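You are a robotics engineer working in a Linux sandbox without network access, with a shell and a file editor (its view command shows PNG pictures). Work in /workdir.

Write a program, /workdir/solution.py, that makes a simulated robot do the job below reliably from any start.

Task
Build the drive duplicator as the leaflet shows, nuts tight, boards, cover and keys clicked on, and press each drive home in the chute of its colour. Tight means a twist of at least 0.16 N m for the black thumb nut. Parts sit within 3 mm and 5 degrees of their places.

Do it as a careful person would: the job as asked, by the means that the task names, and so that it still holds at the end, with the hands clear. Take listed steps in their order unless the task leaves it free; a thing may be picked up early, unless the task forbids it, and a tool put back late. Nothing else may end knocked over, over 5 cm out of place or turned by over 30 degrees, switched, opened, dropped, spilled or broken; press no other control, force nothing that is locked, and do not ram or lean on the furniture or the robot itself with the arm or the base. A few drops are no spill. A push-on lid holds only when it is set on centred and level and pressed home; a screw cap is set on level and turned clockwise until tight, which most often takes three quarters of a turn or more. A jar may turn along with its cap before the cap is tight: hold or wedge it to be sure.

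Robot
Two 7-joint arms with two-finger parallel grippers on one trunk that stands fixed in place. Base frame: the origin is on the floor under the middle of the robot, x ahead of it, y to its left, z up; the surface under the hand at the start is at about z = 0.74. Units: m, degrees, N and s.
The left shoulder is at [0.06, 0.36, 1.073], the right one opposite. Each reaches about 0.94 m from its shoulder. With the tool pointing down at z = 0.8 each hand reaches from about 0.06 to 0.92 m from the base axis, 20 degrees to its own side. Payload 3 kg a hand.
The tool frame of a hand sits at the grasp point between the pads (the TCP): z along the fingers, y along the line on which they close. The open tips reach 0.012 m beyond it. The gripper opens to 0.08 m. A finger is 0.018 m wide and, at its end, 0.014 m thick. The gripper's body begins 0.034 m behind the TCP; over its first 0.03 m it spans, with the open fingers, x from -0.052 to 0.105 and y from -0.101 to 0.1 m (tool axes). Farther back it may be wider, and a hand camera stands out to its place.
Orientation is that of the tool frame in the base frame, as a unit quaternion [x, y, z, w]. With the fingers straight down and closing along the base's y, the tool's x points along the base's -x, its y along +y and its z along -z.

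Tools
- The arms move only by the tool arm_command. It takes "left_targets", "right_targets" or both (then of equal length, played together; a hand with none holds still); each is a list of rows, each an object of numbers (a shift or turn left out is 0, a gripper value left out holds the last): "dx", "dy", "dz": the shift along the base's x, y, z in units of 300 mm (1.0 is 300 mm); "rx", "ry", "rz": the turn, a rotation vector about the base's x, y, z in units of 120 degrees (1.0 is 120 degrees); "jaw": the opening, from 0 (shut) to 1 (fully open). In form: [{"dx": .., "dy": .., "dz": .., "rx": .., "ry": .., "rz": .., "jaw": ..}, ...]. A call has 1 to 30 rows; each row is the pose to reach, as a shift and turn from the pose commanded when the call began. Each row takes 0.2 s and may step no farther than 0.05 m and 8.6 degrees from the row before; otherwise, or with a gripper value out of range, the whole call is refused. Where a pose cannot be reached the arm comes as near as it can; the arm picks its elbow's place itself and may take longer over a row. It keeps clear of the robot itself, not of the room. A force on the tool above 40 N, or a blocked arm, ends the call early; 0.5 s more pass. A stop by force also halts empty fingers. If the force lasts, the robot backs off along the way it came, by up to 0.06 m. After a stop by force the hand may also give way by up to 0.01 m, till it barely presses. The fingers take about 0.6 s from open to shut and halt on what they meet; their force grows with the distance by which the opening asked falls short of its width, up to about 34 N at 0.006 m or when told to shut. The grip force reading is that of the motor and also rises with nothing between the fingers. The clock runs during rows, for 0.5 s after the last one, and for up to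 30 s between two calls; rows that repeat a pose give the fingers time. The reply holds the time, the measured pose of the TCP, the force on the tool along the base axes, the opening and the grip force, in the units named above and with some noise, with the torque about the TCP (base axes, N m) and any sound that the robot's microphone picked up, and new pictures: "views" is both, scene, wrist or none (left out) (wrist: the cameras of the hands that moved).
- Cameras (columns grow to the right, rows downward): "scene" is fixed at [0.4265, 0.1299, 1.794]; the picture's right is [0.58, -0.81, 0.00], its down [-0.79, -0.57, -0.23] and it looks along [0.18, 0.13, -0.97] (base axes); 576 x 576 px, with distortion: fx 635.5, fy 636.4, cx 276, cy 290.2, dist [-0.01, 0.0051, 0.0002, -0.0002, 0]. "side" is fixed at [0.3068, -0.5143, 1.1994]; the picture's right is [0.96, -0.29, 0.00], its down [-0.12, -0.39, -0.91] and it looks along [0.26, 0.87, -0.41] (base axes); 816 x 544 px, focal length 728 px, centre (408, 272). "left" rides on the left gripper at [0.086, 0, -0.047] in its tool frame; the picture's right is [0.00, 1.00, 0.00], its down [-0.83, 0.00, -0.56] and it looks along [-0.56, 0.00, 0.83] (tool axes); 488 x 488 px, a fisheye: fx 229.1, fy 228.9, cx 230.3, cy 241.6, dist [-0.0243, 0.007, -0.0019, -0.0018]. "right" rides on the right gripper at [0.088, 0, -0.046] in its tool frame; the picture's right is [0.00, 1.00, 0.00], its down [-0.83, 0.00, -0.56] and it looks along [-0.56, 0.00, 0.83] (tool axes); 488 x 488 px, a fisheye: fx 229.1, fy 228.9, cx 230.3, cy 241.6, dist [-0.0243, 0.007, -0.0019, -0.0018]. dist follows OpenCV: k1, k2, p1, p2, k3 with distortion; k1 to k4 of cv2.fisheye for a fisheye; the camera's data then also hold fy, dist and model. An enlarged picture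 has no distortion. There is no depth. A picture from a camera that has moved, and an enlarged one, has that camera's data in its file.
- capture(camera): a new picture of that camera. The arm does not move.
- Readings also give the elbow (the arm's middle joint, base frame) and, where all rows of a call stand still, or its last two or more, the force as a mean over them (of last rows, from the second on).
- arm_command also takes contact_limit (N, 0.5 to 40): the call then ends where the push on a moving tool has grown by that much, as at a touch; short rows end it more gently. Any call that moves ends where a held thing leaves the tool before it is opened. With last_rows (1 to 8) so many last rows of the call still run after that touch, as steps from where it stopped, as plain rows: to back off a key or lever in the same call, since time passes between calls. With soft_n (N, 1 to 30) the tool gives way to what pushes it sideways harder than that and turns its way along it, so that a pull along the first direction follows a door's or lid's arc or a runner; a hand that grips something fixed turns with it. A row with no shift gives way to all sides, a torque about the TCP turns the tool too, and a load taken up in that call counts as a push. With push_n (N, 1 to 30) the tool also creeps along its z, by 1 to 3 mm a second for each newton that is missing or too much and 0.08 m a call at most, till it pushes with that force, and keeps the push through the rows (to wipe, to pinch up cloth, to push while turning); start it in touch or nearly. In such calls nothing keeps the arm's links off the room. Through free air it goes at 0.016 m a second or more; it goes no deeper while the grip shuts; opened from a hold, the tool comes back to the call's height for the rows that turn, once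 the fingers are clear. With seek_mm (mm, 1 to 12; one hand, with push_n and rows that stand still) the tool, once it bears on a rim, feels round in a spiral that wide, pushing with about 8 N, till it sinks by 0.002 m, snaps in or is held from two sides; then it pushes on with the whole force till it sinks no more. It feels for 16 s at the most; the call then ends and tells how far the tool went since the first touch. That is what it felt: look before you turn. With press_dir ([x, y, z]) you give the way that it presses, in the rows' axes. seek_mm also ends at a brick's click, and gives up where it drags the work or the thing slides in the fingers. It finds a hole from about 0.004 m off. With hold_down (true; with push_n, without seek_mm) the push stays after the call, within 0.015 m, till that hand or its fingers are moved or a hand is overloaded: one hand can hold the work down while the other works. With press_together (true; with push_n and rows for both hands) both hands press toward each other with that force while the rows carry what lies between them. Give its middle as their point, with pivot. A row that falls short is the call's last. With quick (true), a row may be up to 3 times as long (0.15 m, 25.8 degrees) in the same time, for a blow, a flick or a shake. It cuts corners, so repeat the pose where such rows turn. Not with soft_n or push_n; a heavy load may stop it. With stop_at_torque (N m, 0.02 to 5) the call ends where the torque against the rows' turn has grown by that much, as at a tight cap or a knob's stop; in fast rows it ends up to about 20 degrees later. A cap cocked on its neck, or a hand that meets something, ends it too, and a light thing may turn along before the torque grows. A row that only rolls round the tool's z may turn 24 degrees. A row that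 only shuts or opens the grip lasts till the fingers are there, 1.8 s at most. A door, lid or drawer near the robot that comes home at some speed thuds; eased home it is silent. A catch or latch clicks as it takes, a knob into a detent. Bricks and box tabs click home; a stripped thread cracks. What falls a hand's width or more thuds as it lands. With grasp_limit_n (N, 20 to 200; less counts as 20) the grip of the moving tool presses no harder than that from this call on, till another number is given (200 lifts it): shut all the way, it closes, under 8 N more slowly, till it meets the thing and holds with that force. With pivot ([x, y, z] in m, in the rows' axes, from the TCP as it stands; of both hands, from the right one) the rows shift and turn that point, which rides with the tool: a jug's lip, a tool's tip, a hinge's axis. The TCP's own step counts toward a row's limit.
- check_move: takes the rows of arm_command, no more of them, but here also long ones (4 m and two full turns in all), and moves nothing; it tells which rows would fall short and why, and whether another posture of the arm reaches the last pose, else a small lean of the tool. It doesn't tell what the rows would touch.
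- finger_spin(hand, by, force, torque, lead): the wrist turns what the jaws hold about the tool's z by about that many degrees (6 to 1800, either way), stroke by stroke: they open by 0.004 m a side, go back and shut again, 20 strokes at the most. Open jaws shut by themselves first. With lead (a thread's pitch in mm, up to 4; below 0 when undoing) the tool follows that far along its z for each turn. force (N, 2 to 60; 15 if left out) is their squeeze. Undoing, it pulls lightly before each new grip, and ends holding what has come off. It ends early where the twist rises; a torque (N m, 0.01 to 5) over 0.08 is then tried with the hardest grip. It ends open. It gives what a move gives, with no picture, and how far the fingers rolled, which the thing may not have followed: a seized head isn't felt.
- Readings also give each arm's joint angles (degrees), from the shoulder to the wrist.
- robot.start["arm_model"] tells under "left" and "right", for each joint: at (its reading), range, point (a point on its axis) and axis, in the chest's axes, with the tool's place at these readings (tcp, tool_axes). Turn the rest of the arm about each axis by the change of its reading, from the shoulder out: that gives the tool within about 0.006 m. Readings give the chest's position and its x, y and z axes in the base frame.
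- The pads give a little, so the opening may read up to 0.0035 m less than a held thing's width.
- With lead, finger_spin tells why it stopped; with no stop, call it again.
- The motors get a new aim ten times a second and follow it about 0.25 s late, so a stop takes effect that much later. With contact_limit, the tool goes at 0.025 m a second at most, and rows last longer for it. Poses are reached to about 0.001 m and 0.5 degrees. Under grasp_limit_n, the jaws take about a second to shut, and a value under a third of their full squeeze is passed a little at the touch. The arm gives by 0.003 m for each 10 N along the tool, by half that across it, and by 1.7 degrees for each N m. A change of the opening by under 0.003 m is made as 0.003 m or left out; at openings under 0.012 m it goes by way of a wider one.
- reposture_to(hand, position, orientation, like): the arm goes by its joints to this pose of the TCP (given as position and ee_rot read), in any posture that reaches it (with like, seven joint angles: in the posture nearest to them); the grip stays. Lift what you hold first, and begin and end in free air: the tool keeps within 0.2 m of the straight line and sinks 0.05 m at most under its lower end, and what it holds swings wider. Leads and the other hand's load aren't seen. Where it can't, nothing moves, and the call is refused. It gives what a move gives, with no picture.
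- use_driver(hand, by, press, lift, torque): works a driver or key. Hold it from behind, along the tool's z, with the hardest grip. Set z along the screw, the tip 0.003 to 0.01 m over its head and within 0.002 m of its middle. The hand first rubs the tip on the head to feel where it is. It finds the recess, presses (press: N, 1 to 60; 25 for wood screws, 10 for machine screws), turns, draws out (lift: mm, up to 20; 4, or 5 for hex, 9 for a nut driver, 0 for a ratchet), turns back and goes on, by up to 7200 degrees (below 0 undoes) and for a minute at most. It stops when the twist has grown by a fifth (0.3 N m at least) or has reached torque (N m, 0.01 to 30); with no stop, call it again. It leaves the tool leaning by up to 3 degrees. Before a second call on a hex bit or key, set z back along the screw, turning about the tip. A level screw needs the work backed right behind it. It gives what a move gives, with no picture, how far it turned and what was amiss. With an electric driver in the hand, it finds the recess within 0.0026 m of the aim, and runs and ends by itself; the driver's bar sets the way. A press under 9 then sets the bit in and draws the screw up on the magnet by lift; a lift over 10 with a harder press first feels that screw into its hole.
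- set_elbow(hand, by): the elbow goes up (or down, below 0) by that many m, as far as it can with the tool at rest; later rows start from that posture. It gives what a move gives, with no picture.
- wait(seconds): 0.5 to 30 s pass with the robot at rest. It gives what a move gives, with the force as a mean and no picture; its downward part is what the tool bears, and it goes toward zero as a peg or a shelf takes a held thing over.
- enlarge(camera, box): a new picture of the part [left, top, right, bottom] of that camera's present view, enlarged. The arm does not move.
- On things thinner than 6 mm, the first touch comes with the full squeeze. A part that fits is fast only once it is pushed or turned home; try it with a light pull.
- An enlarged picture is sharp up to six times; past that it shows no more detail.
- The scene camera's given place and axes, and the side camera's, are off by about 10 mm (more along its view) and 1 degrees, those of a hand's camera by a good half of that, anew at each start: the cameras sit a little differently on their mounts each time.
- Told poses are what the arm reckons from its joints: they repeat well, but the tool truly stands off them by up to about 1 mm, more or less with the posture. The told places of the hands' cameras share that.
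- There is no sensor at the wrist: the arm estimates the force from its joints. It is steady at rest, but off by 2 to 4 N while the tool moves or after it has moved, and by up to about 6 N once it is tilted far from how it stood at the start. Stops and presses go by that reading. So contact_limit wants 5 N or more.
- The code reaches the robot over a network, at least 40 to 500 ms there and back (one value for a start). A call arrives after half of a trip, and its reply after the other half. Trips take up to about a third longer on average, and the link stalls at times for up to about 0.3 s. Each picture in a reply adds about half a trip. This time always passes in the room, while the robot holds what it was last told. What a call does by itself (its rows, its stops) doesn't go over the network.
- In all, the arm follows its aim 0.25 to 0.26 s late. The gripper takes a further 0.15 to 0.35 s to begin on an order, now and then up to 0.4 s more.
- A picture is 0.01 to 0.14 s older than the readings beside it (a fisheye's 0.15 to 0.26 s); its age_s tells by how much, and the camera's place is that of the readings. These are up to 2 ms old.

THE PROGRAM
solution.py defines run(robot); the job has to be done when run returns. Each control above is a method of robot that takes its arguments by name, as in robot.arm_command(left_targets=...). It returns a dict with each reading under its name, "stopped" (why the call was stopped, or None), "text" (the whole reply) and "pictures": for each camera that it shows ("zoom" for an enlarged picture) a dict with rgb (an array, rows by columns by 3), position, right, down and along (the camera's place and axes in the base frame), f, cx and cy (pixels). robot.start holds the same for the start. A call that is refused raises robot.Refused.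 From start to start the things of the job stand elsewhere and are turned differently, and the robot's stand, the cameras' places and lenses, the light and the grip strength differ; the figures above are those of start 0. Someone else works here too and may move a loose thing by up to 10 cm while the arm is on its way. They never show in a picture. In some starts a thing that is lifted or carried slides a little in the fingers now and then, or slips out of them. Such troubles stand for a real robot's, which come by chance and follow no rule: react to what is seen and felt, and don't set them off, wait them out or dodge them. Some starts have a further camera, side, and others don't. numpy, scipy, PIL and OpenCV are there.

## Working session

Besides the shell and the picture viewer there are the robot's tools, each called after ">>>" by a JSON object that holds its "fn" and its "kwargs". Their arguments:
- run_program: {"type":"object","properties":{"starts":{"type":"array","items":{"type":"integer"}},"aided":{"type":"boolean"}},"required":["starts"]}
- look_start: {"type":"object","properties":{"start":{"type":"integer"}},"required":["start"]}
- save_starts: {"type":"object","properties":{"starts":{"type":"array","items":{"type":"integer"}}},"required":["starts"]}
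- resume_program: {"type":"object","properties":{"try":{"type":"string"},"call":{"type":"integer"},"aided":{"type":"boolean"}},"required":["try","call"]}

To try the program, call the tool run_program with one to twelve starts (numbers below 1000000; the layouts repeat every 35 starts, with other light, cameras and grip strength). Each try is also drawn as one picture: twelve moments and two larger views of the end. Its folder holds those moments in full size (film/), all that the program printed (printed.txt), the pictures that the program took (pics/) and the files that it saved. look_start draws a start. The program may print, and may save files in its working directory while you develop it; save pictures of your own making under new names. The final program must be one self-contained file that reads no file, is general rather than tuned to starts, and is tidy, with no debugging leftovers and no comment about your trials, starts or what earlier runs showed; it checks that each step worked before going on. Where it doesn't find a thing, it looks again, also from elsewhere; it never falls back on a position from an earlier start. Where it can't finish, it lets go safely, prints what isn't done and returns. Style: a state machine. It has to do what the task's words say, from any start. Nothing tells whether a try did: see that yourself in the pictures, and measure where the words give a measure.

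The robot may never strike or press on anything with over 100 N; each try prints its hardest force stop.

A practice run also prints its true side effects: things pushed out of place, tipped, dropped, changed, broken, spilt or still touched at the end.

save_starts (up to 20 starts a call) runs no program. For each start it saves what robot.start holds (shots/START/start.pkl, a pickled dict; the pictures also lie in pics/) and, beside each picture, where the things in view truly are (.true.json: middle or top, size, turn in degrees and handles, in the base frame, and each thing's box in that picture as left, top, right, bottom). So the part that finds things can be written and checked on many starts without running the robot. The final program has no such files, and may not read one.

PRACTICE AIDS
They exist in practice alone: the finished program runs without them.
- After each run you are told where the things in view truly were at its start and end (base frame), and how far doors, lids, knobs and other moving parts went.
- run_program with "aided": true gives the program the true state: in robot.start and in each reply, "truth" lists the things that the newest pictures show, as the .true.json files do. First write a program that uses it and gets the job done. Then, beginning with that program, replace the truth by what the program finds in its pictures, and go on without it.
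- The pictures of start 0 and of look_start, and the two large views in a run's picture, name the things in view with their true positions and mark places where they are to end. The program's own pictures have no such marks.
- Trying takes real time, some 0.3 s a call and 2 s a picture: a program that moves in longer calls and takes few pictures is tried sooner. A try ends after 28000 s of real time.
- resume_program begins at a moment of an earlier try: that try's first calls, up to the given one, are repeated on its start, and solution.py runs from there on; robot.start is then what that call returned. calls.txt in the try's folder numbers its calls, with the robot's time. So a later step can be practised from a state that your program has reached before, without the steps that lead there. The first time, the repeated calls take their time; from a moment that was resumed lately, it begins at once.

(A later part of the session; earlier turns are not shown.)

```bash
cd /workdir && cat src/a_core.py src/b_shape.py src/c_parts.py
```

```text
import copy
import functools
import math

import cv2
import numpy as np
from scipy.spatial.distance import cdist
from scipy.spatial.transform import Rotation

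MM = 0.001
HANDS = ("left", "right")
UP = np.array([0.0, 0.0, 1.0])


# ---------------------------------------------------------------- poses

def pose(p=(0, 0, 0), R=None):
    T = np.eye(4)
    T[:3, 3] = p
    if R is not None:
        T[:3, :3] = R
    return T


def place(x=0.0, y=0.0, z=0.0, yaw=0.0):
    """An upright pose, given in mm and degrees."""
    return pose(np.array([x, y, z]) * MM, rot_z(yaw))


def rot(v):
    return cv2.Rodrigues(np.asarray(v, float))[0]


def rot_x(deg):
    return rot([math.radians(deg), 0, 0])


def rot_y(deg):
    return rot([0, math.radians(deg), 0])


def rot_z(deg):
    return rot([0, 0, math.radians(deg)])


def rotvec(R):
    return Rotation.from_matrix(R[:3, :3]).as_rotvec()


def inv(T):
    return pose(-T[:3, :3].T @ T[:3, 3], T[:3, :3].T)


def apply(T, points):
    return np.asarray(points, float) @ T[:3, :3].T + T[:3, 3]


def shifted(T, d):
    return pose(T[:3, 3] + d, T[:3, :3])


def yaw_of(T):
    return math.degrees(math.atan2(T[1, 0] - T[0, 1], T[0, 0] + T[1, 1]))


def wrap(deg):
    return (deg + 180) % 360 - 180


def unit(v):
    return v / (np.linalg.norm(v, axis=-1, keepdims=True) + 1e-12)


def angle_between(A, B):
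    return math.degrees(np.linalg.norm(rotvec(A[:3, :3].T @ B[:3, :3])))


def blend(A, B, s):
    turn = rotvec(B[:3, :3] @ A[:3, :3].T)
    return pose(A[:3, 3] + s * (B[:3, 3] - A[:3, 3]), rot(s * turn) @ A[:3, :3])


DOWN = np.diag([-1.0, 1.0, -1.0])


def tool_down(yaw, pitch=0.0):
    """Fingers down, turned by yaw; a positive pitch swings the tips away from the camera's side."""
    return rot_z(yaw) @ rot_y(-pitch) @ DOWN


# ---------------------------------------------------------------- pictures

class View:
    """A picture with its camera. T is the camera's pose in the base frame."""

    def __init__(self, picture):
        self.rgb = np.ascontiguousarray(picture["rgb"])
        axes = np.array([picture["right"], picture["down"], picture["along"]], float).T
        u, _, vt = np.linalg.svd(axes)
        self.told = pose(picture["position"], u @ vt)
        self.T = self.told.copy()
        self.f = np.array([picture["f"], picture.get("fy", picture["f"])], float)
        self.c = np.array([picture["cx"], picture["cy"]], float)
        self.model = picture.get("model")
        self.dist = np.array(picture["dist"], float) if self.model else None
        self.size = np.array(self.rgb.shape[1::-1])

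    def pixels(self, q):
        """Pixels of points that are given in the camera's frame."""
        q = np.asarray(q, float)
        if self.model == "fisheye":
            r = np.hypot(q[..., 0], q[..., 1]) + 1e-12
            t = np.arctan2(r, q[..., 2])
            k = self.dist
            s = t * t
            xy = q[..., :2] * (t * (1 + s * (k[0] + s * (k[1] + s * (k[2] + s * k[3])))) / r)[..., None]
        else:
            xy = q[..., :2] / np.maximum(q[..., 2:], 1e-6)
            if self.model:
                k1, k2, p1, p2, k3 = self.dist
                x, y = xy[..., 0], xy[..., 1]
                s = np.minimum(x * x + y * y, 4.0)
                g = 1 + s * (k1 + s * (k2 + s * k3))
                xy = np.stack([x * g + 2 * p1 * x * y + p2 * (s + 2 * x * x),
                               y * g + p1 * (s + 2 * y * y) + 2 * p2 * x * y], -1)
        return xy * self.f + self.c

    def project(self, points):
        return self.pixels((np.asarray(points, float) - self.T[:3, 3]) @ self.T[:3, :3])

    def rays(self, uv):
        """Directions in the base frame along which these pixels look."""
        xy = (np.asarray(uv, float) - self.c) / self.f
        if self.model == "fisheye":
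            r = np.linalg.norm(xy, axis=-1, keepdims=True) + 1e-12
            t, k = r.copy(), self.dist
            for _ in range(8):
                s = t * t
                t = r / (1 + s * (k[0] + s * (k[1] + s * (k[2] + s * k[3]))))
            q = np.concatenate([xy / r * np.sin(t), np.cos(t)], -1)
        else:
            q = np.concatenate([xy, np.ones_like(xy[..., :1])], -1)
            for _ in range(4 if self.model else 0):
                q[..., :2] += xy - (self.pixels(q) - self.c) / self.f
        return unit(q) @ self.T[:3, :3].T

    def on_plane(self, uv, z):
        d = self.rays(uv)
        return self.T[:3, 3] + d * ((z - self.T[2, 3]) / d[..., 2])[..., None]

    def inside(self, uv, margin=2):
        return np.all((uv >= margin) & (uv <= self.size - 1 - margin), -1)
# ---------------------------------------------------------------- shapes

def rectangle(x0, x1, y0, y1):
    return np.array([(x0, y0), (x1, y0), (x1, y1), (x0, y1)], float)


def circle(x, y, r, n):
    a = np.arange(n) * 2 * np.pi / n
    return np.stack([x + r * np.cos(a), y + r * np.sin(a)], -1)


class Solid:
    """An upright convex prism, given in mm."""

    def __init__(self, outline, z0, z1):
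        outline = np.asarray(outline, float) * MM
        d = unit(np.roll(outline, -1, 0) - outline)
        n = np.stack([d[:, 1], -d[:, 0], 0 * d[:, 0]], -1)
        self.normals = np.vstack([n, UP, -UP])
        self.offsets = np.r_[np.sum(n[:, :2] * outline, 1), z1 * MM, -z0 * MM]
        self.corners = np.array([(*p, z * MM) for z in (z0, z1) for p in outline])

    def moved(self, T):
        other = copy.copy(self)
        other.normals, other.corners = self.normals @ T[:3, :3].T, apply(T, self.corners)
        other.offsets = self.offsets + other.normals @ T[:3, 3]
        return other

    def skin(self):
        """Points on the top and down the corners, close enough that no finger passes between them."""
        foot, top = np.split(self.corners, 2)
        lines = [(p, q, 3 * MM) for p, q in zip(top, np.roll(top, -1, 0))]
        lines += [(p, q, 8 * MM) for p, q in zip(top, foot)][::max(1, len(top) // 4)]
        points = [np.linspace(p, q, math.ceil(np.linalg.norm(q - p) / gap), endpoint=False) for p, q, gap in lines]
        x, y = (np.arange(top[:, i].min() + 5 * MM, top[:, i].max(), 9 * MM) for i in (0, 1))
        grid = np.stack([*np.meshgrid(x, y), np.full((len(y), len(x)), top[0, 2])], -1).reshape(-1, 3)
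        return np.vstack(points + [grid[self.distance(grid) < 0.1 * MM]])

    def hides(self, points, eye, grow):
        room = self.offsets + grow - points @ self.normals.T
        rate = (eye - points) @ self.normals.T
        t = room / np.where(np.abs(rate) < 1e-12, 1e-12, rate)
        enter = np.where(rate < 0, t, 0).max(1)
        leave = np.where(rate >= 0, t, 1).min(1)
        return np.maximum(enter, 0) < np.minimum(leave, 1)

    def distance(self, points):
        """A lower bound of the distance of these points, negative inside."""
        d = points @ self.normals.T - self.offsets
        side, height = d[:, :-2].max(1), d[:, -2:].max(1)
        return np.where((side > 0) & (height > 0), np.hypot(side, height), np.maximum(side, height))


class Shape:
    """The solids of a thing and the edges by which it is seen, given in mm and kept in m."""

    def __init__(self, pitch=1.0):
        self.solids, self.rows, self.pitch = [], [], pitch

    def edge(self, p, q, a, b, radius=0.0, weight=1.0):
        """The edge p-q between faces with the normals a and b. A rounded one is given by its axis."""
        p, q = np.array(p, float), np.array(q, float)
        n = max(1, round(np.linalg.norm(q - p) / self.pitch))
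        for s in (np.arange(n) + 0.5) / n:
            self.rows.append([*(p + s * (q - p)) * MM, *unit(q - p), *a, *b, radius * MM, weight])

    def rim(self, outline, z, face=1, wall=1, trim=0.6, radius=0.0, weight=1.0):
        """The edges round a level face that looks up (1) or down (-1); wall is -1 round a hole."""
        for p, q in zip(outline, np.roll(outline, -1, 0)):
            d = unit(q - p)
            n = wall * np.array([d[1], -d[0], 0])
            inward = -radius * (n + face * UP)
            self.edge(np.r_[p + trim * d, z] + inward, np.r_[q - trim * d, z] + inward, face * UP, n,
                      radius, weight)

    def ring(self, x, y, r, z, face=1, wall=1, radius=0.0, weight=1.0):
        n = max(12, round(2 * np.pi * r / self.pitch))
        for c, s in circle(0, 0, 1, n):
            out = wall * np.array([c, s, 0])
            p = np.array([x + r * c, y + r * s, z]) - radius * (out + face * UP)
            self.rows.append([*p * MM, -s, c, 0, *(face * UP), *out, radius * MM, weight])

    def uprights(self, outline, z0, z1, radius=0.0, weight=1.0):
        d = unit(np.roll(outline, -1, 0) - outline)
        n = np.stack([d[:, 1], -d[:, 0], 0 * d[:, 0]], -1)
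        for p, a, b in zip(outline, np.roll(n, 1, 0), n):
            p = p - radius * (a + b)[:2]
            self.edge((*p, z0 + 0.5), (*p, z1 - 0.5), a, b, radius, weight)

    def box(self, x0, x1, y0, y1, z0, z1, top=1.0, sides=1.0, foot=0.0, corner=0.0):
        outline = rectangle(x0, x1, y0, y1)
        cut = 0.55 * corner + 0.01
        self.solids.append(Solid([(x0 + cut, y0), (x1 - cut, y0), (x1, y0 + cut), (x1, y1 - cut), (x1 - cut, y1),
                                  (x0 + cut, y1), (x0, y1 - cut), (x0, y0 + cut)] if corner else outline, z0, z1))
        if top:
            self.rim(outline, z1, trim=corner + 0.6, weight=top)
        if foot:
            self.rim(outline, z0, face=-1, trim=corner + 0.6, weight=foot)
        if sides:
            self.uprights(outline, z0, z1, corner, sides)

    def cylinder(self, x, y, r, z0, z1, top=1.0, sides=1.0, foot=0.0):
        self.solids.append(Solid(circle(x, y, r, 12), z0, z1))
        if top:
            self.ring(x, y, r, z1, weight=top)
        if foot:
            self.ring(x, y, r, z0, face=-1, weight=foot)
        if sides:
            self.uprights(rectangle(x - r, x + r, y - r, y + r), z0, z1, r, sides)

    def add(self, other, T, weight=1.0):
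        """Takes in another shape that stands at the pose T."""
        self.solids += [solid.moved(T) for solid in other.solids]
        turned = [v @ T[:3, :3].T for v in (other.along, other.a, other.b)]
        if weight:
            self.rows += list(np.column_stack([apply(T, other.point), *turned, other.radius, weight * other.weight]))

    def done(self):
        rows = np.array(self.rows).reshape(-1, 14)
        self.point, self.along, self.a, self.b = (rows[:, i:i + 3] for i in (0, 3, 6, 9))
        self.radius, self.weight = rows[:, 12], rows[:, 13]
        corners = np.vstack([s.corners for s in self.solids])
        self.low, self.high = corners.min(0), corners.max(0)
        self.middle = (self.low + self.high) / 2
        self.corners = np.array([(x, y, z) for x in (self.low[0], self.high[0])
                                 for y in (self.low[1], self.high[1]) for z in (self.low[2], self.high[2])])
        return self

    def skin(self):
        return np.vstack([solid.skin() for solid in self.solids])

    def hides(self, points, eye, grow):
        hidden = np.zeros(len(points), bool)
        for solid in self.solids:
            hidden |= solid.hides(points, eye, grow)
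        return hidden

    def distance(self, points):
        return np.min([solid.distance(points) for solid in self.solids], 0)

    def facing(self, eye):
        """Which edge points face eye (in the shape's frame), and where they are as seen from there."""
        sight = eye - self.point
        sight -= self.along * np.sum(sight * self.along, 1, keepdims=True)
        far = np.linalg.norm(sight, axis=1, keepdims=True) + 1e-9
        sight /= far
        fa, fb = np.sum(sight * self.a, 1), np.sum(sight * self.b, 1)
        out = np.cross(self.along, sight)
        out *= np.sign(np.sum(out * (self.a + self.b), 1, keepdims=True))
        seen = np.where(self.radius > 0, fa * fb < 0, np.maximum(fa, fb) > 0.08)
        return seen, self.point + self.radius[:, None] * unit(out + sight * self.radius[:, None] / far)

    def visible(self, eye):
        """The numbers and places of the edge points that are seen from eye."""
        seen, points = self.facing(eye)
        index = np.flatnonzero(seen)
        index = index[~self.hides(points[index], eye, -0.2 * MM)]
        return index, points[index]
# ---------------------------------------------------------------- the parts of the kit (mm, from the middle of the foot)

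ROWS = {"A": 49, "B": 5}
STUDS = ((-88, 27), (88, 27))
STEMS = (2, 26, 50)
PLATE = 10
PANEL = -51


def base_shape():
    s = Shape(1.5)
    s.solids += [Solid(rectangle(-103, 103, -74, 74), 3, 7.5), Solid(rectangle(-101, 101, -72, 72), 2, PLATE)]
    s.rim(rectangle(-104, 104, -75, 75), PLATE, trim=4, radius=3.7)
    s.rim(rectangle(-104, 104, -75, 75), 2, face=-1, trim=4, radius=3.7, weight=0.5)
    s.pitch = 0.8
    for x, y in [(x, y) for y in ROWS.values() for x in (-66, -35, 28, 66)] + [(-48, -47), (36, -55)]:
        s.cylinder(x, y, 3, PLATE, 13, top=0.3, foot=1)
        s.cylinder(x, y, 2, 13, 15, sides=0)
    for x, y in STUDS:
        s.cylinder(x, y, 2.95, PLATE, 37.5, top=0, foot=1)
        s.ring(x, y, 2.95, 38.7, radius=1.5)
    return s.done()


def board_shape(length, width, top):
    s = Shape()
    s.box(-length, length, -width, width, top - 1.6, top, sides=0)
    s.box(0.2 - length, length - 0.2, 0.1 - width, width - 0.1, 0, top - 1.6, top=0, foot=0.5, corner=1.5)
    return s


def connector_shape():
    s = board_shape(45, 13, 7.6)
    s.box(-42, 1.2, 7.45, 11.6, 7.6, 14.3, foot=0.5)
    return s.done()


def switch_shape():
    s = board_shape(60, 16, 7.8)
    s.box(-52, -16, -4.9, 4.9, 7.8, 14, foot=0.5)
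    for x in STEMS:
        s.box(x - 6, x + 6, -6, 6, 7.8, 11.3, sides=0)
        s.box(x - 2.3, x + 2.3, -2.3, 2.3, 11.3, 21.9, foot=0.5)
    return s.done()


def chute_shape():
    s = Shape(1.5)
    for side in (-1, 1):
        s.solids += [Solid(rectangle(-55.2, 55.2, *sorted(side * np.array([14.5, 17.5]))), 0, 51.8),
                     Solid(rectangle(*sorted(side * np.array([52.2, 55.2])), -17.5, 17.5), 0, 51.8)]
        s.box(*sorted(side * np.array([54, 98])), -12, 12, 0, 5.8, foot=0.5)
        s.ring(side * 66, 0, 3.25, 5.8, wall=-1)
    outline = rectangle(-55.2, 55.2, -17.5, 17.5)
    s.rim(outline, 51.8)
    s.rim(outline, 0, face=-1, weight=0.5)
    s.uprights(outline, 0, 51.8)
    s.rim(rectangle(-51.3, 51.3, -13.55, 13.55), 49.7, wall=-1)
    return s.done()


def clamp_shape():
    s = Shape(0.7)
    s.box(-10, 10, -32, 32, 5.3, 15, foot=1, corner=2.2)
    s.box(-9.6, 9.6, -9.3, 9.3, 0, 5.3, top=0, foot=0.5)
    s.ring(0, 0, 3.35, 15, wall=-1)
    return s.done()


def nut_shape():
    s = Shape(0.6)
    s.cylinder(0, 0, 11.7, 0, 10.5, top=0, sides=0.5, foot=0.5)
    s.cylinder(0, 0, 11, 10.5, 11.5, sides=0)
    s.ring(0, 0, 3.35, 11.5, wall=-1)
    return s.done()


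def display_shape():
    s = Shape(0.7)
    s.box(-20.85, 20.85, -8.95, 8.95, 6.2, 17, foot=1)
    s.solids.append(Solid(rectangle(-15, 15, -2, 2), 0, 6.2))
    s.rim(rectangle(-18.1, 18.1, -6.55, 6.55), 17)
    return s.done()


def cover_shape():
    s = Shape()
    s.box(-63.5, 63.5, -19.5, 19.5, 0, 16.1, foot=0.5, corner=2.2)
    s.rim(rectangle(-56, -12, -10, 10), 16.1, wall=-1)
    for x in STEMS:
        s.rim(rectangle(x - 3.6, x + 3.6, -3.6, 3.6), 16.1, wall=-1)
    return s.done()


def key_shape():
    s = Shape(0.5)
    s.cylinder(0, 0, 7.5, 0, 9.7, top=0, foot=1)
    s.solids.append(Solid(circle(0, 0, 6.5, 12), 9.7, 10.9))
    s.ring(0, 0, 7.5, 10.9, radius=1.2)
    return s.done()


def drive_shape():
    s = Shape(1.5)
    s.box(-50.8, 50.8, -12.5, 12.5, 0, 144.2, top=0, sides=0.4)
    s.solids.append(Solid(rectangle(-44, 44, -10, 10), 144.2, 147))
    s.rim(rectangle(-40.2, 40.2, -9.3, 9.3), 147)
    s.edge((-45, -12.3, 144.2), (45, -12.3, 144.2), UP, (0, -1, 0), weight=0.5)
    for side in (-1, 1):
        s.edge((side * 50.6, -9, 144.2), (side * 50.6, 1, 144.2), UP, (side, 0, 0))
    return s.done()


class Grip:
    """A way to hold a part: the tool's pose in the part's frame and the width between the pads.

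    The tips are at (x, y, z) in mm. They close along the part's y, or along its x for a yaw of 90."""

    def __init__(self, x, y, z, yaw, pitch, width, cost, roll=0.0):
        R = tool_down(yaw, pitch) @ rot_x(roll)
        tilt = math.radians(abs(pitch))
        self.T = pose(np.array([x, y, z + 8 * math.sin(tilt)]) * MM - 12 * MM * R[:, 2], R)
        self.width, self.pitch, self.roll = width * MM, pitch, roll
        self.cost = cost + (pitch / 25) ** 2


def grips(spots, yaw, width, cost=0.0, pitches=(0, -12, 12, -24, 24, -36), both_ways=True):
    return [Grip(x, y, z, yaw + flip, pitch, width, cost + extra) for x, y, z, extra in spots
            for flip in ((0, 180) if both_ways else (0,)) for pitch in pitches]


class Kind:
    """A kind of part. turns lists the turns about its upright axis that leave it the same."""

    def __init__(self, name, shape, turns=(0,), holds=()):
        self.name, self.shape, self.turns, self.grips = name, shape, turns, holds
        self.round = len(turns) > 2


HALF, ROUND = (0, 180), tuple(range(0, 360, 15))
CHUTE_GRIPS = (grips([(x, 0, 36, abs(x) / 25) for x in (0, -25, 25)], 0, 35, both_ways=False)
               + grips([(x, y, 38, abs(x) / 25) for x in (0, -25, 25) for y in (-15.5, 15.5)], 0, 4, 0.5,
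                       both_ways=False)
               + grips([(x, 0, 36, 0) for x in (-53.2, 53.2)], 90, 4, 2.0, (0, -8, 8, -16, 16, -24, 24), False))
KEY_GRIPS = grips([(0, 0, 2, 0)], 0, 15, both_ways=False)
DRIVE_GRIPS = grips([(0, 0, 128, 0)], 0, 26, pitches=range(-60, 61, 10))

BASE = Kind("base", base_shape())
CONNECTOR = Kind("connector board", connector_shape(), holds=(
    grips([(x, 0, 1.3, abs(x) / 20) for x in (0, -18, 18)], 0, 26) + grips([(-20, 9.5, 8.6, 0)], 90, 44, 3.0)))
TEAL_CHUTE = Kind("teal chute", chute_shape(), HALF, CHUTE_GRIPS)
ORANGE_CHUTE = Kind("orange chute", TEAL_CHUTE.shape, HALF, CHUTE_GRIPS)
CLAMP = Kind("clamp bar", clamp_shape(), HALF, (
    grips([(0, 0, 6, 0)], 90, 20, 1.0, both_ways=False) + grips([(0, 0, 6, 0)], 0, 64, both_ways=False)))
NUT = Kind("thumb nut", nut_shape(), ROUND, grips([(0, 0, 2, 0)], 0, 23.5, both_ways=False))
SWITCH = Kind("switch board", switch_shape(), holds=(
    grips([(26, 0, 14.8, 0)], 90, 52.6) + grips([(14, 0, 14.8, 0)], 90, 28.6, 1.0)
    + grips([(x, 0, 1.3, abs(x) / 50) for x in (0, -50, 50)], 0, 32)))
DISPLAY = Kind("display", display_shape(), HALF, grips([(0, 0, 7, 0)], 0, 18, both_ways=False)
               + grips([(0, 0, 7, 0)], 90, 41.7, both_ways=False))
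COVER = Kind("cover", cover_shape(), holds=grips([(x, 0, 4, abs(x) / 60) for x in (0, -54, 54, -58, 58)], 0, 39,
                                                 pitches=(0, -12, 12, -20, 20, -28, 28, -36)))
WHITE_KEY, RED_KEY, YELLOW_KEY = (Kind(colour + " key", key_shape(), ROUND, KEY_GRIPS)
                                  for colour in ("white", "red", "yellow"))
TEAL_DRIVE, ORANGE_DRIVE = (Kind(colour + " drive", drive_shape(), holds=DRIVE_GRIPS) for colour in ("teal", "orange"))


class Seat:
    """A place in the duplicator. The part is entered from `entry` mm above it and let go `early` mm above it."""

    def __init__(self, kind, label, x, y, z, entry, early=0.0):
        self.kind, self.name, self.T = kind, (kind.name + " " + label).strip(), place(x, y, z)
        self.entry, self.early = entry * MM, early * MM


LEAFLET = [
    [Seat(CONNECTOR, row, 0, y, PLATE, 5) for row, y in ROWS.items()],
    [Seat(TEAL_CHUTE, "", 0, ROWS["A"], PLATE, 15), Seat(ORANGE_CHUTE, "", 0, ROWS["B"], PLATE, 15)],
    [Seat(CLAMP, side, x, y, PLATE + 0.6, 28.5) for side, (x, y) in zip(HANDS, STUDS)],
    [Seat(NUT, side, x, y, PLATE + 15.6, 13.5) for side, (x, y) in zip(HANDS, STUDS)],
    [Seat(SWITCH, "", 0, PANEL, PLATE, 5)],
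    [Seat(DISPLAY, "", -34, PANEL, PLATE + 7.8, 6.5)],
    [Seat(COVER, "", 0, PANEL, PLATE, 25)],
    [Seat(kind, "", x, PANEL, PLATE + 16.5, 6) for kind, x in zip((WHITE_KEY, RED_KEY, YELLOW_KEY), STEMS)],
    [Seat(TEAL_DRIVE, "", 0, ROWS["A"], PLATE + 7.6, 45, 8), Seat(ORANGE_DRIVE, "", 0, ROWS["B"], PLATE + 7.6, 45, 8)],
]
```

```bash
cd /workdir && cat src/d_fit.py src/e_arm.py src/f_plan.py
```

```text
# ---------------------------------------------------------------- fitting a shape to the edges in pictures

def tones(rgb):
    """Brightness and two colour channels in which a step counts alike in light and in shade."""
    c = np.log(rgb.astype(np.float32) + 14)
    return cv2.transform(c, np.array([[0.3, 0.5, 0.2], [0.6, -0.6, 0], [0.25, 0.25, -0.5]], np.float32))


def sample(image, uv):
    flat = np.ascontiguousarray(uv, np.float32).reshape(-1, uv.shape[-2] if uv.ndim > 2 else 1, 2)
    parts = [cv2.remap(image, flat[i:i + 30000], None, cv2.INTER_LINEAR, borderMode=cv2.BORDER_REPLICATE)
             for i in range(0, len(flat), 30000)]
    return np.concatenate(parts).reshape(uv.shape[:-1] + image.shape[2:])


def smoothed(view, sigma):
    cache = view.__dict__.setdefault("cache", {})
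    if sigma not in cache:
        cache[sigma] = tones(cv2.GaussianBlur(view.rgb.astype(np.float32), (0, 0), sigma))
    return cache[sigma]


class Outline:
    """The edge points of a shape at the pose T that one view shows, less those behind other things."""

    def __init__(self, view, shape, T, screens=(), most=420):
        eye = view.T[:3, 3]
        index, points = shape.visible(apply(inv(T), eye))
        world = apply(T, points)
        uv = view.project(world)
        step = view.project(world + 0.2 * MM * shape.along[index] @ T[:3, :3].T) - uv
        scale = view.f[0] * MM / np.linalg.norm(world - eye, axis=1)
        keep = view.inside(uv, 4) & (np.linalg.norm(step, axis=1) > 0.05 * scale)
        keep &= (world - eye) @ view.T[:3, 2] > 0
        for other, at, grow in list(screens) + getattr(view, "screens", []):
            back = inv(at)
            keep[keep] = ~other.hides(apply(back, world[keep]), apply(back, eye), grow)
        keep = np.flatnonzero(keep)
        if len(keep) > most:
            keep = keep[np.linspace(0, len(keep) - 1, most).astype(int)]
        self.view, self.index, self.points, self.uv = view, index[keep], points[keep], uv[keep]
        self.weight = shape.weight[self.index]
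        self.along = unit(step[keep])
        self.normal = self.along[:, ::-1] * [1, -1]
        self.scale = float(np.median(scale[keep])) if len(keep) else 1.0

    def steps(self, reach):
        """The strength of the picture's steps across each edge point, up to reach pixels to either side."""
        gap = max(0.5, reach / 14)
        image = smoothed(self.view, 0.7 if gap < 1 else 1.4)
        offsets = np.arange(-math.ceil(reach / gap) - 2, math.ceil(reach / gap) + 3) * gap
        line = self.uv[:, None] + offsets[:, None] * self.normal[:, None]
        wide = np.clip(0.3 * self.scale, 1.0, 2.0)
        profile = sum(sample(image, line + k * wide * self.along[:, None]) for k in (-1, 0, 1)) / 3
        return offsets[2:-2], np.linalg.norm(profile[:, 3:-1] + 0.5 * profile[:, 4:]
                                             - profile[:, 1:-3] - 0.5 * profile[:, :-4], axis=2) / (2 * gap)

    def match(self, reach):
        """Finds the step nearest to each edge point; a point without one gets no trust."""
        offsets, strength = self.steps(reach)
        floor = 1.5 * np.percentile(strength, 30) + 0.004
        peak = np.zeros(strength.shape, bool)
        peak[:, 1:-1] = (strength[:, 1:-1] >= strength[:, :-2]) & (strength[:, 1:-1] > strength[:, 2:])
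        clear = np.maximum(strength - floor, 0)
        merit = peak * clear / (clear + 0.05) * np.exp(-1.2 * (offsets / reach) ** 2)
        k = np.clip(merit.argmax(1), 1, len(offsets) - 2)
        n = np.arange(len(k))
        before, at, after = strength[n, k - 1], strength[n, k], strength[n, k + 1]
        fine = np.clip(0.5 * (before - after) / np.minimum(before - 2 * at + after, -1e-9), -0.5, 0.5)
        self.offset = offsets[k] + fine * (offsets[1] - offsets[0])
        self.found = self.uv + self.offset[:, None] * self.normal
        self.trust = (merit[n, k] > 0) * clear[n, k] / (clear[n, k] + 0.012)
        return self

    def misses(self, T):
        return np.sum((self.view.project(apply(T, self.points)) - self.found) * self.normal, 1)

    def support(self):
        """The share of the edge points that have a step in the picture right on them."""
        near = np.abs(self.offset) < 0.7 + 0.25 * self.scale
        return float(np.sum(self.weight * near * np.minimum(1, 2 * self.trust))), float(np.sum(self.weight))


def twist(x):
    """The pose for a shift in mm and a turn in degrees."""
    return pose(np.asarray(x[:3]) * MM, rot(np.radians(x[3:6])))


def fit(views, shape, T, spread, reaches=(2.0, 1.0, 0.5, 0.4), screens=(), prior=None):
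    """Moves the pose T until the shape's edges lie on those of the views.

    spread tells how far the pose may be from prior, in mm and degrees along the shape's own axes, and
    reaches how far (mm) each round looks for an edge. Gives the pose and the share of edges found."""
    prior = T if prior is None else prior
    pivot = pose(shape.middle)
    frame = prior @ pivot
    start = inv(frame) @ T @ pivot
    x = np.r_[start[:3, 3] / MM, np.degrees(rotvec(start))]
    stiff = np.diag(1 / np.asarray(spread, float) ** 2)

    def at(x):
        return frame @ twist(x) @ inv(pivot)

    for reach in tuple(reaches) + (None,):
        outlines = [o for o in (Outline(v, shape, at(x), screens) for v in views) if len(o.index) >= 8]
        if not outlines:
            return T, 0.0
        for o in outlines:
            o.reach = max(2.0, (reach or 0.5) * o.scale)
            o.match(o.reach)
        if reach is None:
            break
        for _ in range(4):
            normal, pull = stiff.copy(), stiff @ x
            for o in outlines:
                r = o.misses(at(x))
                J = np.stack([o.misses(at(x + 0.02 * e)) - r for e in np.eye(6)], 1) / 0.02
                w = o.weight * o.trust / (1 + (r / (0.3 * o.reach)) ** 2) ** 2
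                w *= min(1.0, 24 / len(r)) / (0.25 ** 2 + (0.06 * o.scale) ** 2)
                normal += J.T @ (J * w[:, None])
                pull += J.T @ (w * r)
            x = x - np.linalg.solve(normal, pull)
    found, total = np.sum([o.support() for o in outlines], 0)
    return at(x), found / total
# ---------------------------------------------------------------- the arm's joints and links

class Arm:
    """One arm's kinematics. Its methods take and give many postures (rows of seven angles in degrees) at once."""

    def __init__(self, hand, start):
        model = start["arm_model"][hand]
        chest = pose(start["chest position"], np.array(start["chest axes"]).T)
        self.side = 1 if hand == "left" else -1
        self.zero = np.array(model["at"], float)
        self.low, self.high = np.array(model["range"], float).T
        self.axis = unit(np.array(model["axis"]) @ chest[:3, :3].T)
        self.point = apply(chest, model["point"])
        u, _, vt = np.linalg.svd(np.array(model["tool_axes"]).T)
        self.tool = chest @ pose(model["tcp"], u @ vt)
        self.shoulder = self.point[0]

    def chain(self, q):
        """The joints' places, their axes and the tool's pose."""
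        turn = np.radians(np.atleast_2d(q) - self.zero)
        R, p = np.tile(np.eye(3), (len(turn), 1, 1)), np.zeros((len(turn), 3))
        places, axes = [], []
        for axis, point, angle in zip(self.axis, self.point, turn.T[:, :, None, None]):
            places.append(R @ point + p)
            axes.append(R @ axis)
            K = np.cross(np.eye(3), axis)
            R = R @ (np.eye(3) + np.sin(angle) * K + (1 - np.cos(angle)) * (K @ K))
            p = places[-1] - R @ point
        T = np.tile(np.eye(4), (len(turn), 1, 1))
        T[:, :3, :3], T[:, :3, 3] = R, p
        return np.stack(places, 1), np.stack(axes, 1), T @ self.tool

    def solve(self, poses, seed=None):
        """Postures with the elbow up that reach these poses, and by how many degrees they stay off the joints' ends."""
        poses = np.asarray(poses).reshape(-1, 4, 4)
        if seed is None:
            out = poses[:, :3, 3] - 0.21 * poses[:, :3, 2] - self.shoulder
            bearing = np.degrees(np.arctan2(out[:, 1], out[:, 0]))
            across = poses[:, :3, 1] - poses[:, :3, 2] * (poses[:, 2, 1] / (poses[:, 2, 2] - 1))[:, None]
            yaw = np.degrees(np.arctan2(-across[:, 0], across[:, 1]))
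            q = np.tile([0.0, 10, 0, 110, 0, 60, 0], (len(poses), 1))
            q[:, 0], q[:, 6] = -self.side * bearing, wrap(self.side * (yaw - bearing) + 45) - 45
        else:
            q = np.array(np.broadcast_to(seed, (len(poses), 7)), float)
        for _ in range(20):
            places, axes, T = self.chain(q)
            turn = Rotation.from_matrix(poses[:, :3, :3] @ T[:, :3, :3].transpose(0, 2, 1)).as_rotvec()
            miss = np.hstack([poses[:, :3, 3] - T[:, :3, 3], 0.3 * turn])
            if np.abs(miss).max() < 0.02 * MM:
                break
            J = np.concatenate([np.cross(axes, T[:, None, :3, 3] - places), 0.3 * axes], 2)
            inverse = J @ np.linalg.inv(J.transpose(0, 2, 1) @ J + 5e-5 * np.eye(6))
            step = (inverse @ miss[:, :, None])[:, :, 0]
            idle = unit(np.eye(7)[2] - (inverse @ J[:, 2, :, None])[:, :, 0])
            slope = np.sum(idle * SPRINGS * (np.radians(q) + step), 1) / (np.sum(idle ** 2 * SPRINGS, 1) + 0.2)
            step -= idle * slope[:, None]
            q += np.degrees(step / np.maximum(1, 2.5 * np.abs(step).max(1, keepdims=True)))
            q[:, 3] = np.maximum(q[:, 3], STRETCHED)
        ends = np.minimum(q - self.low, self.high - q)
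        ends[:, 3] = np.minimum(ends[:, 3], q[:, 3] - STRETCHED)
        return q, np.where(np.abs(miss).max(1) < 0.5 * MM, ends.min(1), -1.0)

    def spheres(self, q):
        """Centres of the spheres that hold the links from the elbow to the flange; LINK_RADII has their radii."""
        places, axes, T = self.chain(q)
        elbow, wrist, pin = places[:, 3], places[:, 5], axes[:, 3]
        along, bulge = -self.side * axes[:, 4], -self.side * axes[:, 5]
        z = T[:, :3, 2]
        flange = T[:, :3, 3] - 0.207 * z
        return np.stack([elbow + 0.05 * pin, elbow - 0.05 * pin, wrist - 0.3 * along, wrist - 0.22 * along,
                         wrist - 0.17 * along + 0.05 * bulge, wrist - 0.11 * along + 0.085 * bulge,
                         wrist - 0.06 * along + 0.09 * bulge, wrist + 0.075 * bulge, wrist,
                         flange - 0.035 * z, flange + 0.02 * z, flange + 0.07 * z], 1), T


STRETCHED = 28.0
SPRINGS = np.array([0, 0, 1, 0, 0.15, 0, 0])
LINK_RADII = np.array([60, 60, 65, 65, 50, 40, 42, 60, 60, 52, 52, 52]) * MM
# ---------------------------------------------------------------- what stands where, and how the hand gets past it

HAND_BOXES = MM * np.array([[(-19, -102, -45), (19, 102, -34)], [(-24, -104, -110), (24, 104, -45)],
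                            [(-53, -30, -110), (45, 30, -45)], [(45, -20, -95), (108, 20, -48)]])
HAND_CORNERS = np.array([(x, y, z) for box in HAND_BOXES for x in box[:, 0] for y in box[:, 1] for z in box[:, 2]])
FINGER_BONUS = 3 * MM
LEAST_ROOM = 3.2 * MM


def box_room(points, low, high):
    d = np.maximum(low - points, points - high)
    return np.linalg.norm(np.maximum(d, 0), axis=-1) + np.minimum(d.max(-1), 0)


def hand_room(points, opening):
    """How far the hand is from these points, given in the tool's frame. The fingers may come nearer than the rest."""
    x, y, z = points.T
    across = np.abs(y) - opening / 2
    thickness = 13.5 * MM + 0.2 * (12 * MM - z)
    d = np.stack([np.abs(x) - 9 * MM, np.maximum(-across, across - thickness),
                  np.maximum(z - 12 * MM, -36 * MM - z)])
    room = np.linalg.norm(np.maximum(d, 0), axis=0) + np.minimum(d.max(0), 0) + FINGER_BONUS
    return min([room.min()] + [box_room(points, *box).min() for box in HAND_BOXES])


class Thing:
    def __init__(self, kind, T):
        self.kind, self.T, self.seat = kind, T, None


class Obstacles:
    """Points that the arm keeps away from, together with the table and the wall on the left."""

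    def __init__(self, points, table, wall):
        self.points, self.table, self.wall = points, table, wall
        self.tall = points[points[:, 2] > table + 0.06]

    def near(self, T, reach):
        close = np.abs(self.points[:, :2] - T[:2, 3]).max(1) < reach
        return self.points[close & (self.points[:, 2] > T[2, 3] - reach + 0.1)]

    def hand(self, T, opening, load=None):
        """The room round the hand at the pose T, and round its load (a shape and its pose in the tool's frame)."""
        corners = apply(T, HAND_CORNERS)
        room = min(corners[:, 2].min() - self.table, self.wall - corners[:, 1].max() - 5 * MM)
        points = self.near(T, 0.17)
        if len(points):
            room = min(room, hand_room(apply(inv(T), points), opening))
        if load:
            shape, at = load[0], T @ load[1]
            corners = apply(at, shape.corners)
            room = min(room, corners[:, 2].min() - self.table, self.wall - corners[:, 1].max())
            points = self.near(at, 0.15)
            if len(points):
                room = min(room, box_room(apply(inv(at), points), shape.low, shape.high).min())
        return room

    def links(self, centres):
        room = np.minimum(centres[:, 2] - self.table, self.wall - centres[:, 1])
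        if len(self.tall):
            room = np.minimum(room, cdist(centres, self.tall).min(1))
        return (room - LINK_RADII).min() - 10 * MM


def pose_costs(arm, poses, rise):
    """What it costs in reach to go down by rise to each of these poses, and the postures at them."""
    q, low = arm.solve(poses)
    _, high = arm.solve([shifted(T, rise * UP) for T in poses], q)
    ends = np.minimum(low, high)
    return q, np.where(ends > 3, 4 * np.exp(-ends / 8) + (q[:, 4] / 90) ** 2, np.inf)


def room_cost(arm, q, obstacles, opening, rise):
    """What it costs in room to go straight down by rise to the posture q."""
    centres, T = arm.spheres(q)
    room = obstacles.links(centres[0])
    for up in (0, 0.15, 0.4, 0.7, 1):
        room = min(room, obstacles.hand(shifted(T[0], up * rise * UP), opening))
        if room < LEAST_ROOM:
            return np.inf
    return 3 * math.exp((LEAST_ROOM - room) / (2 * MM))


def way(arm, q0, q1):
    """Postures that take the tool from q0 to q1 along a straight line, turning about the upright."""
    share = np.linspace(0, 1, 13)[:, None]
    along = arm.chain(q0 + share * (q1 - q0))[2]
    yaw = np.unwrap([yaw_of(T[:3, :3] @ DOWN) for T in along], period=360)
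    A, B = (pose(along[i, :3, 3], rot_z(-yaw[i]) @ along[i, :3, :3]) for i in (0, -1))
    lean = math.degrees(math.acos(min(1.0, -max(A[2, 2], B[2, 2]))))
    n = math.ceil(max(np.linalg.norm(B[:3, 3] - A[:3, 3]) / 0.16, abs(yaw[-1] - yaw[0]) * lean / 1500,
                      np.abs(q1 - q0)[:6].max() / 50, 0.1))
    share = np.arange(1, n + 1) / n
    poses = [blend(A, B, s) for s in share]
    for T, s in zip(poses, share):
        T[:3, :3] = rot_z(yaw[0] + s * (yaw[-1] - yaw[0])) @ T[:3, :3]
    even = q0 + share[:, None] * (q1 - q0)
    q, ends = arm.solve(poses, even)
    good = (ends > 2) & (np.abs(q - even).max(1) < 50)
    good[-1] = False
    return np.where(good[:, None], q, even)


def way_room(arm, postures, obstacles, opening, load):
    steps = [np.linspace(a, b, 2 + int(np.abs(b - a).max() / 5)) for a, b in zip(postures, postures[1:])]
    return min(min(obstacles.links(centres), obstacles.hand(T, opening, load))
               for centres, T in zip(*arm.spheres(np.vstack(steps))))
```

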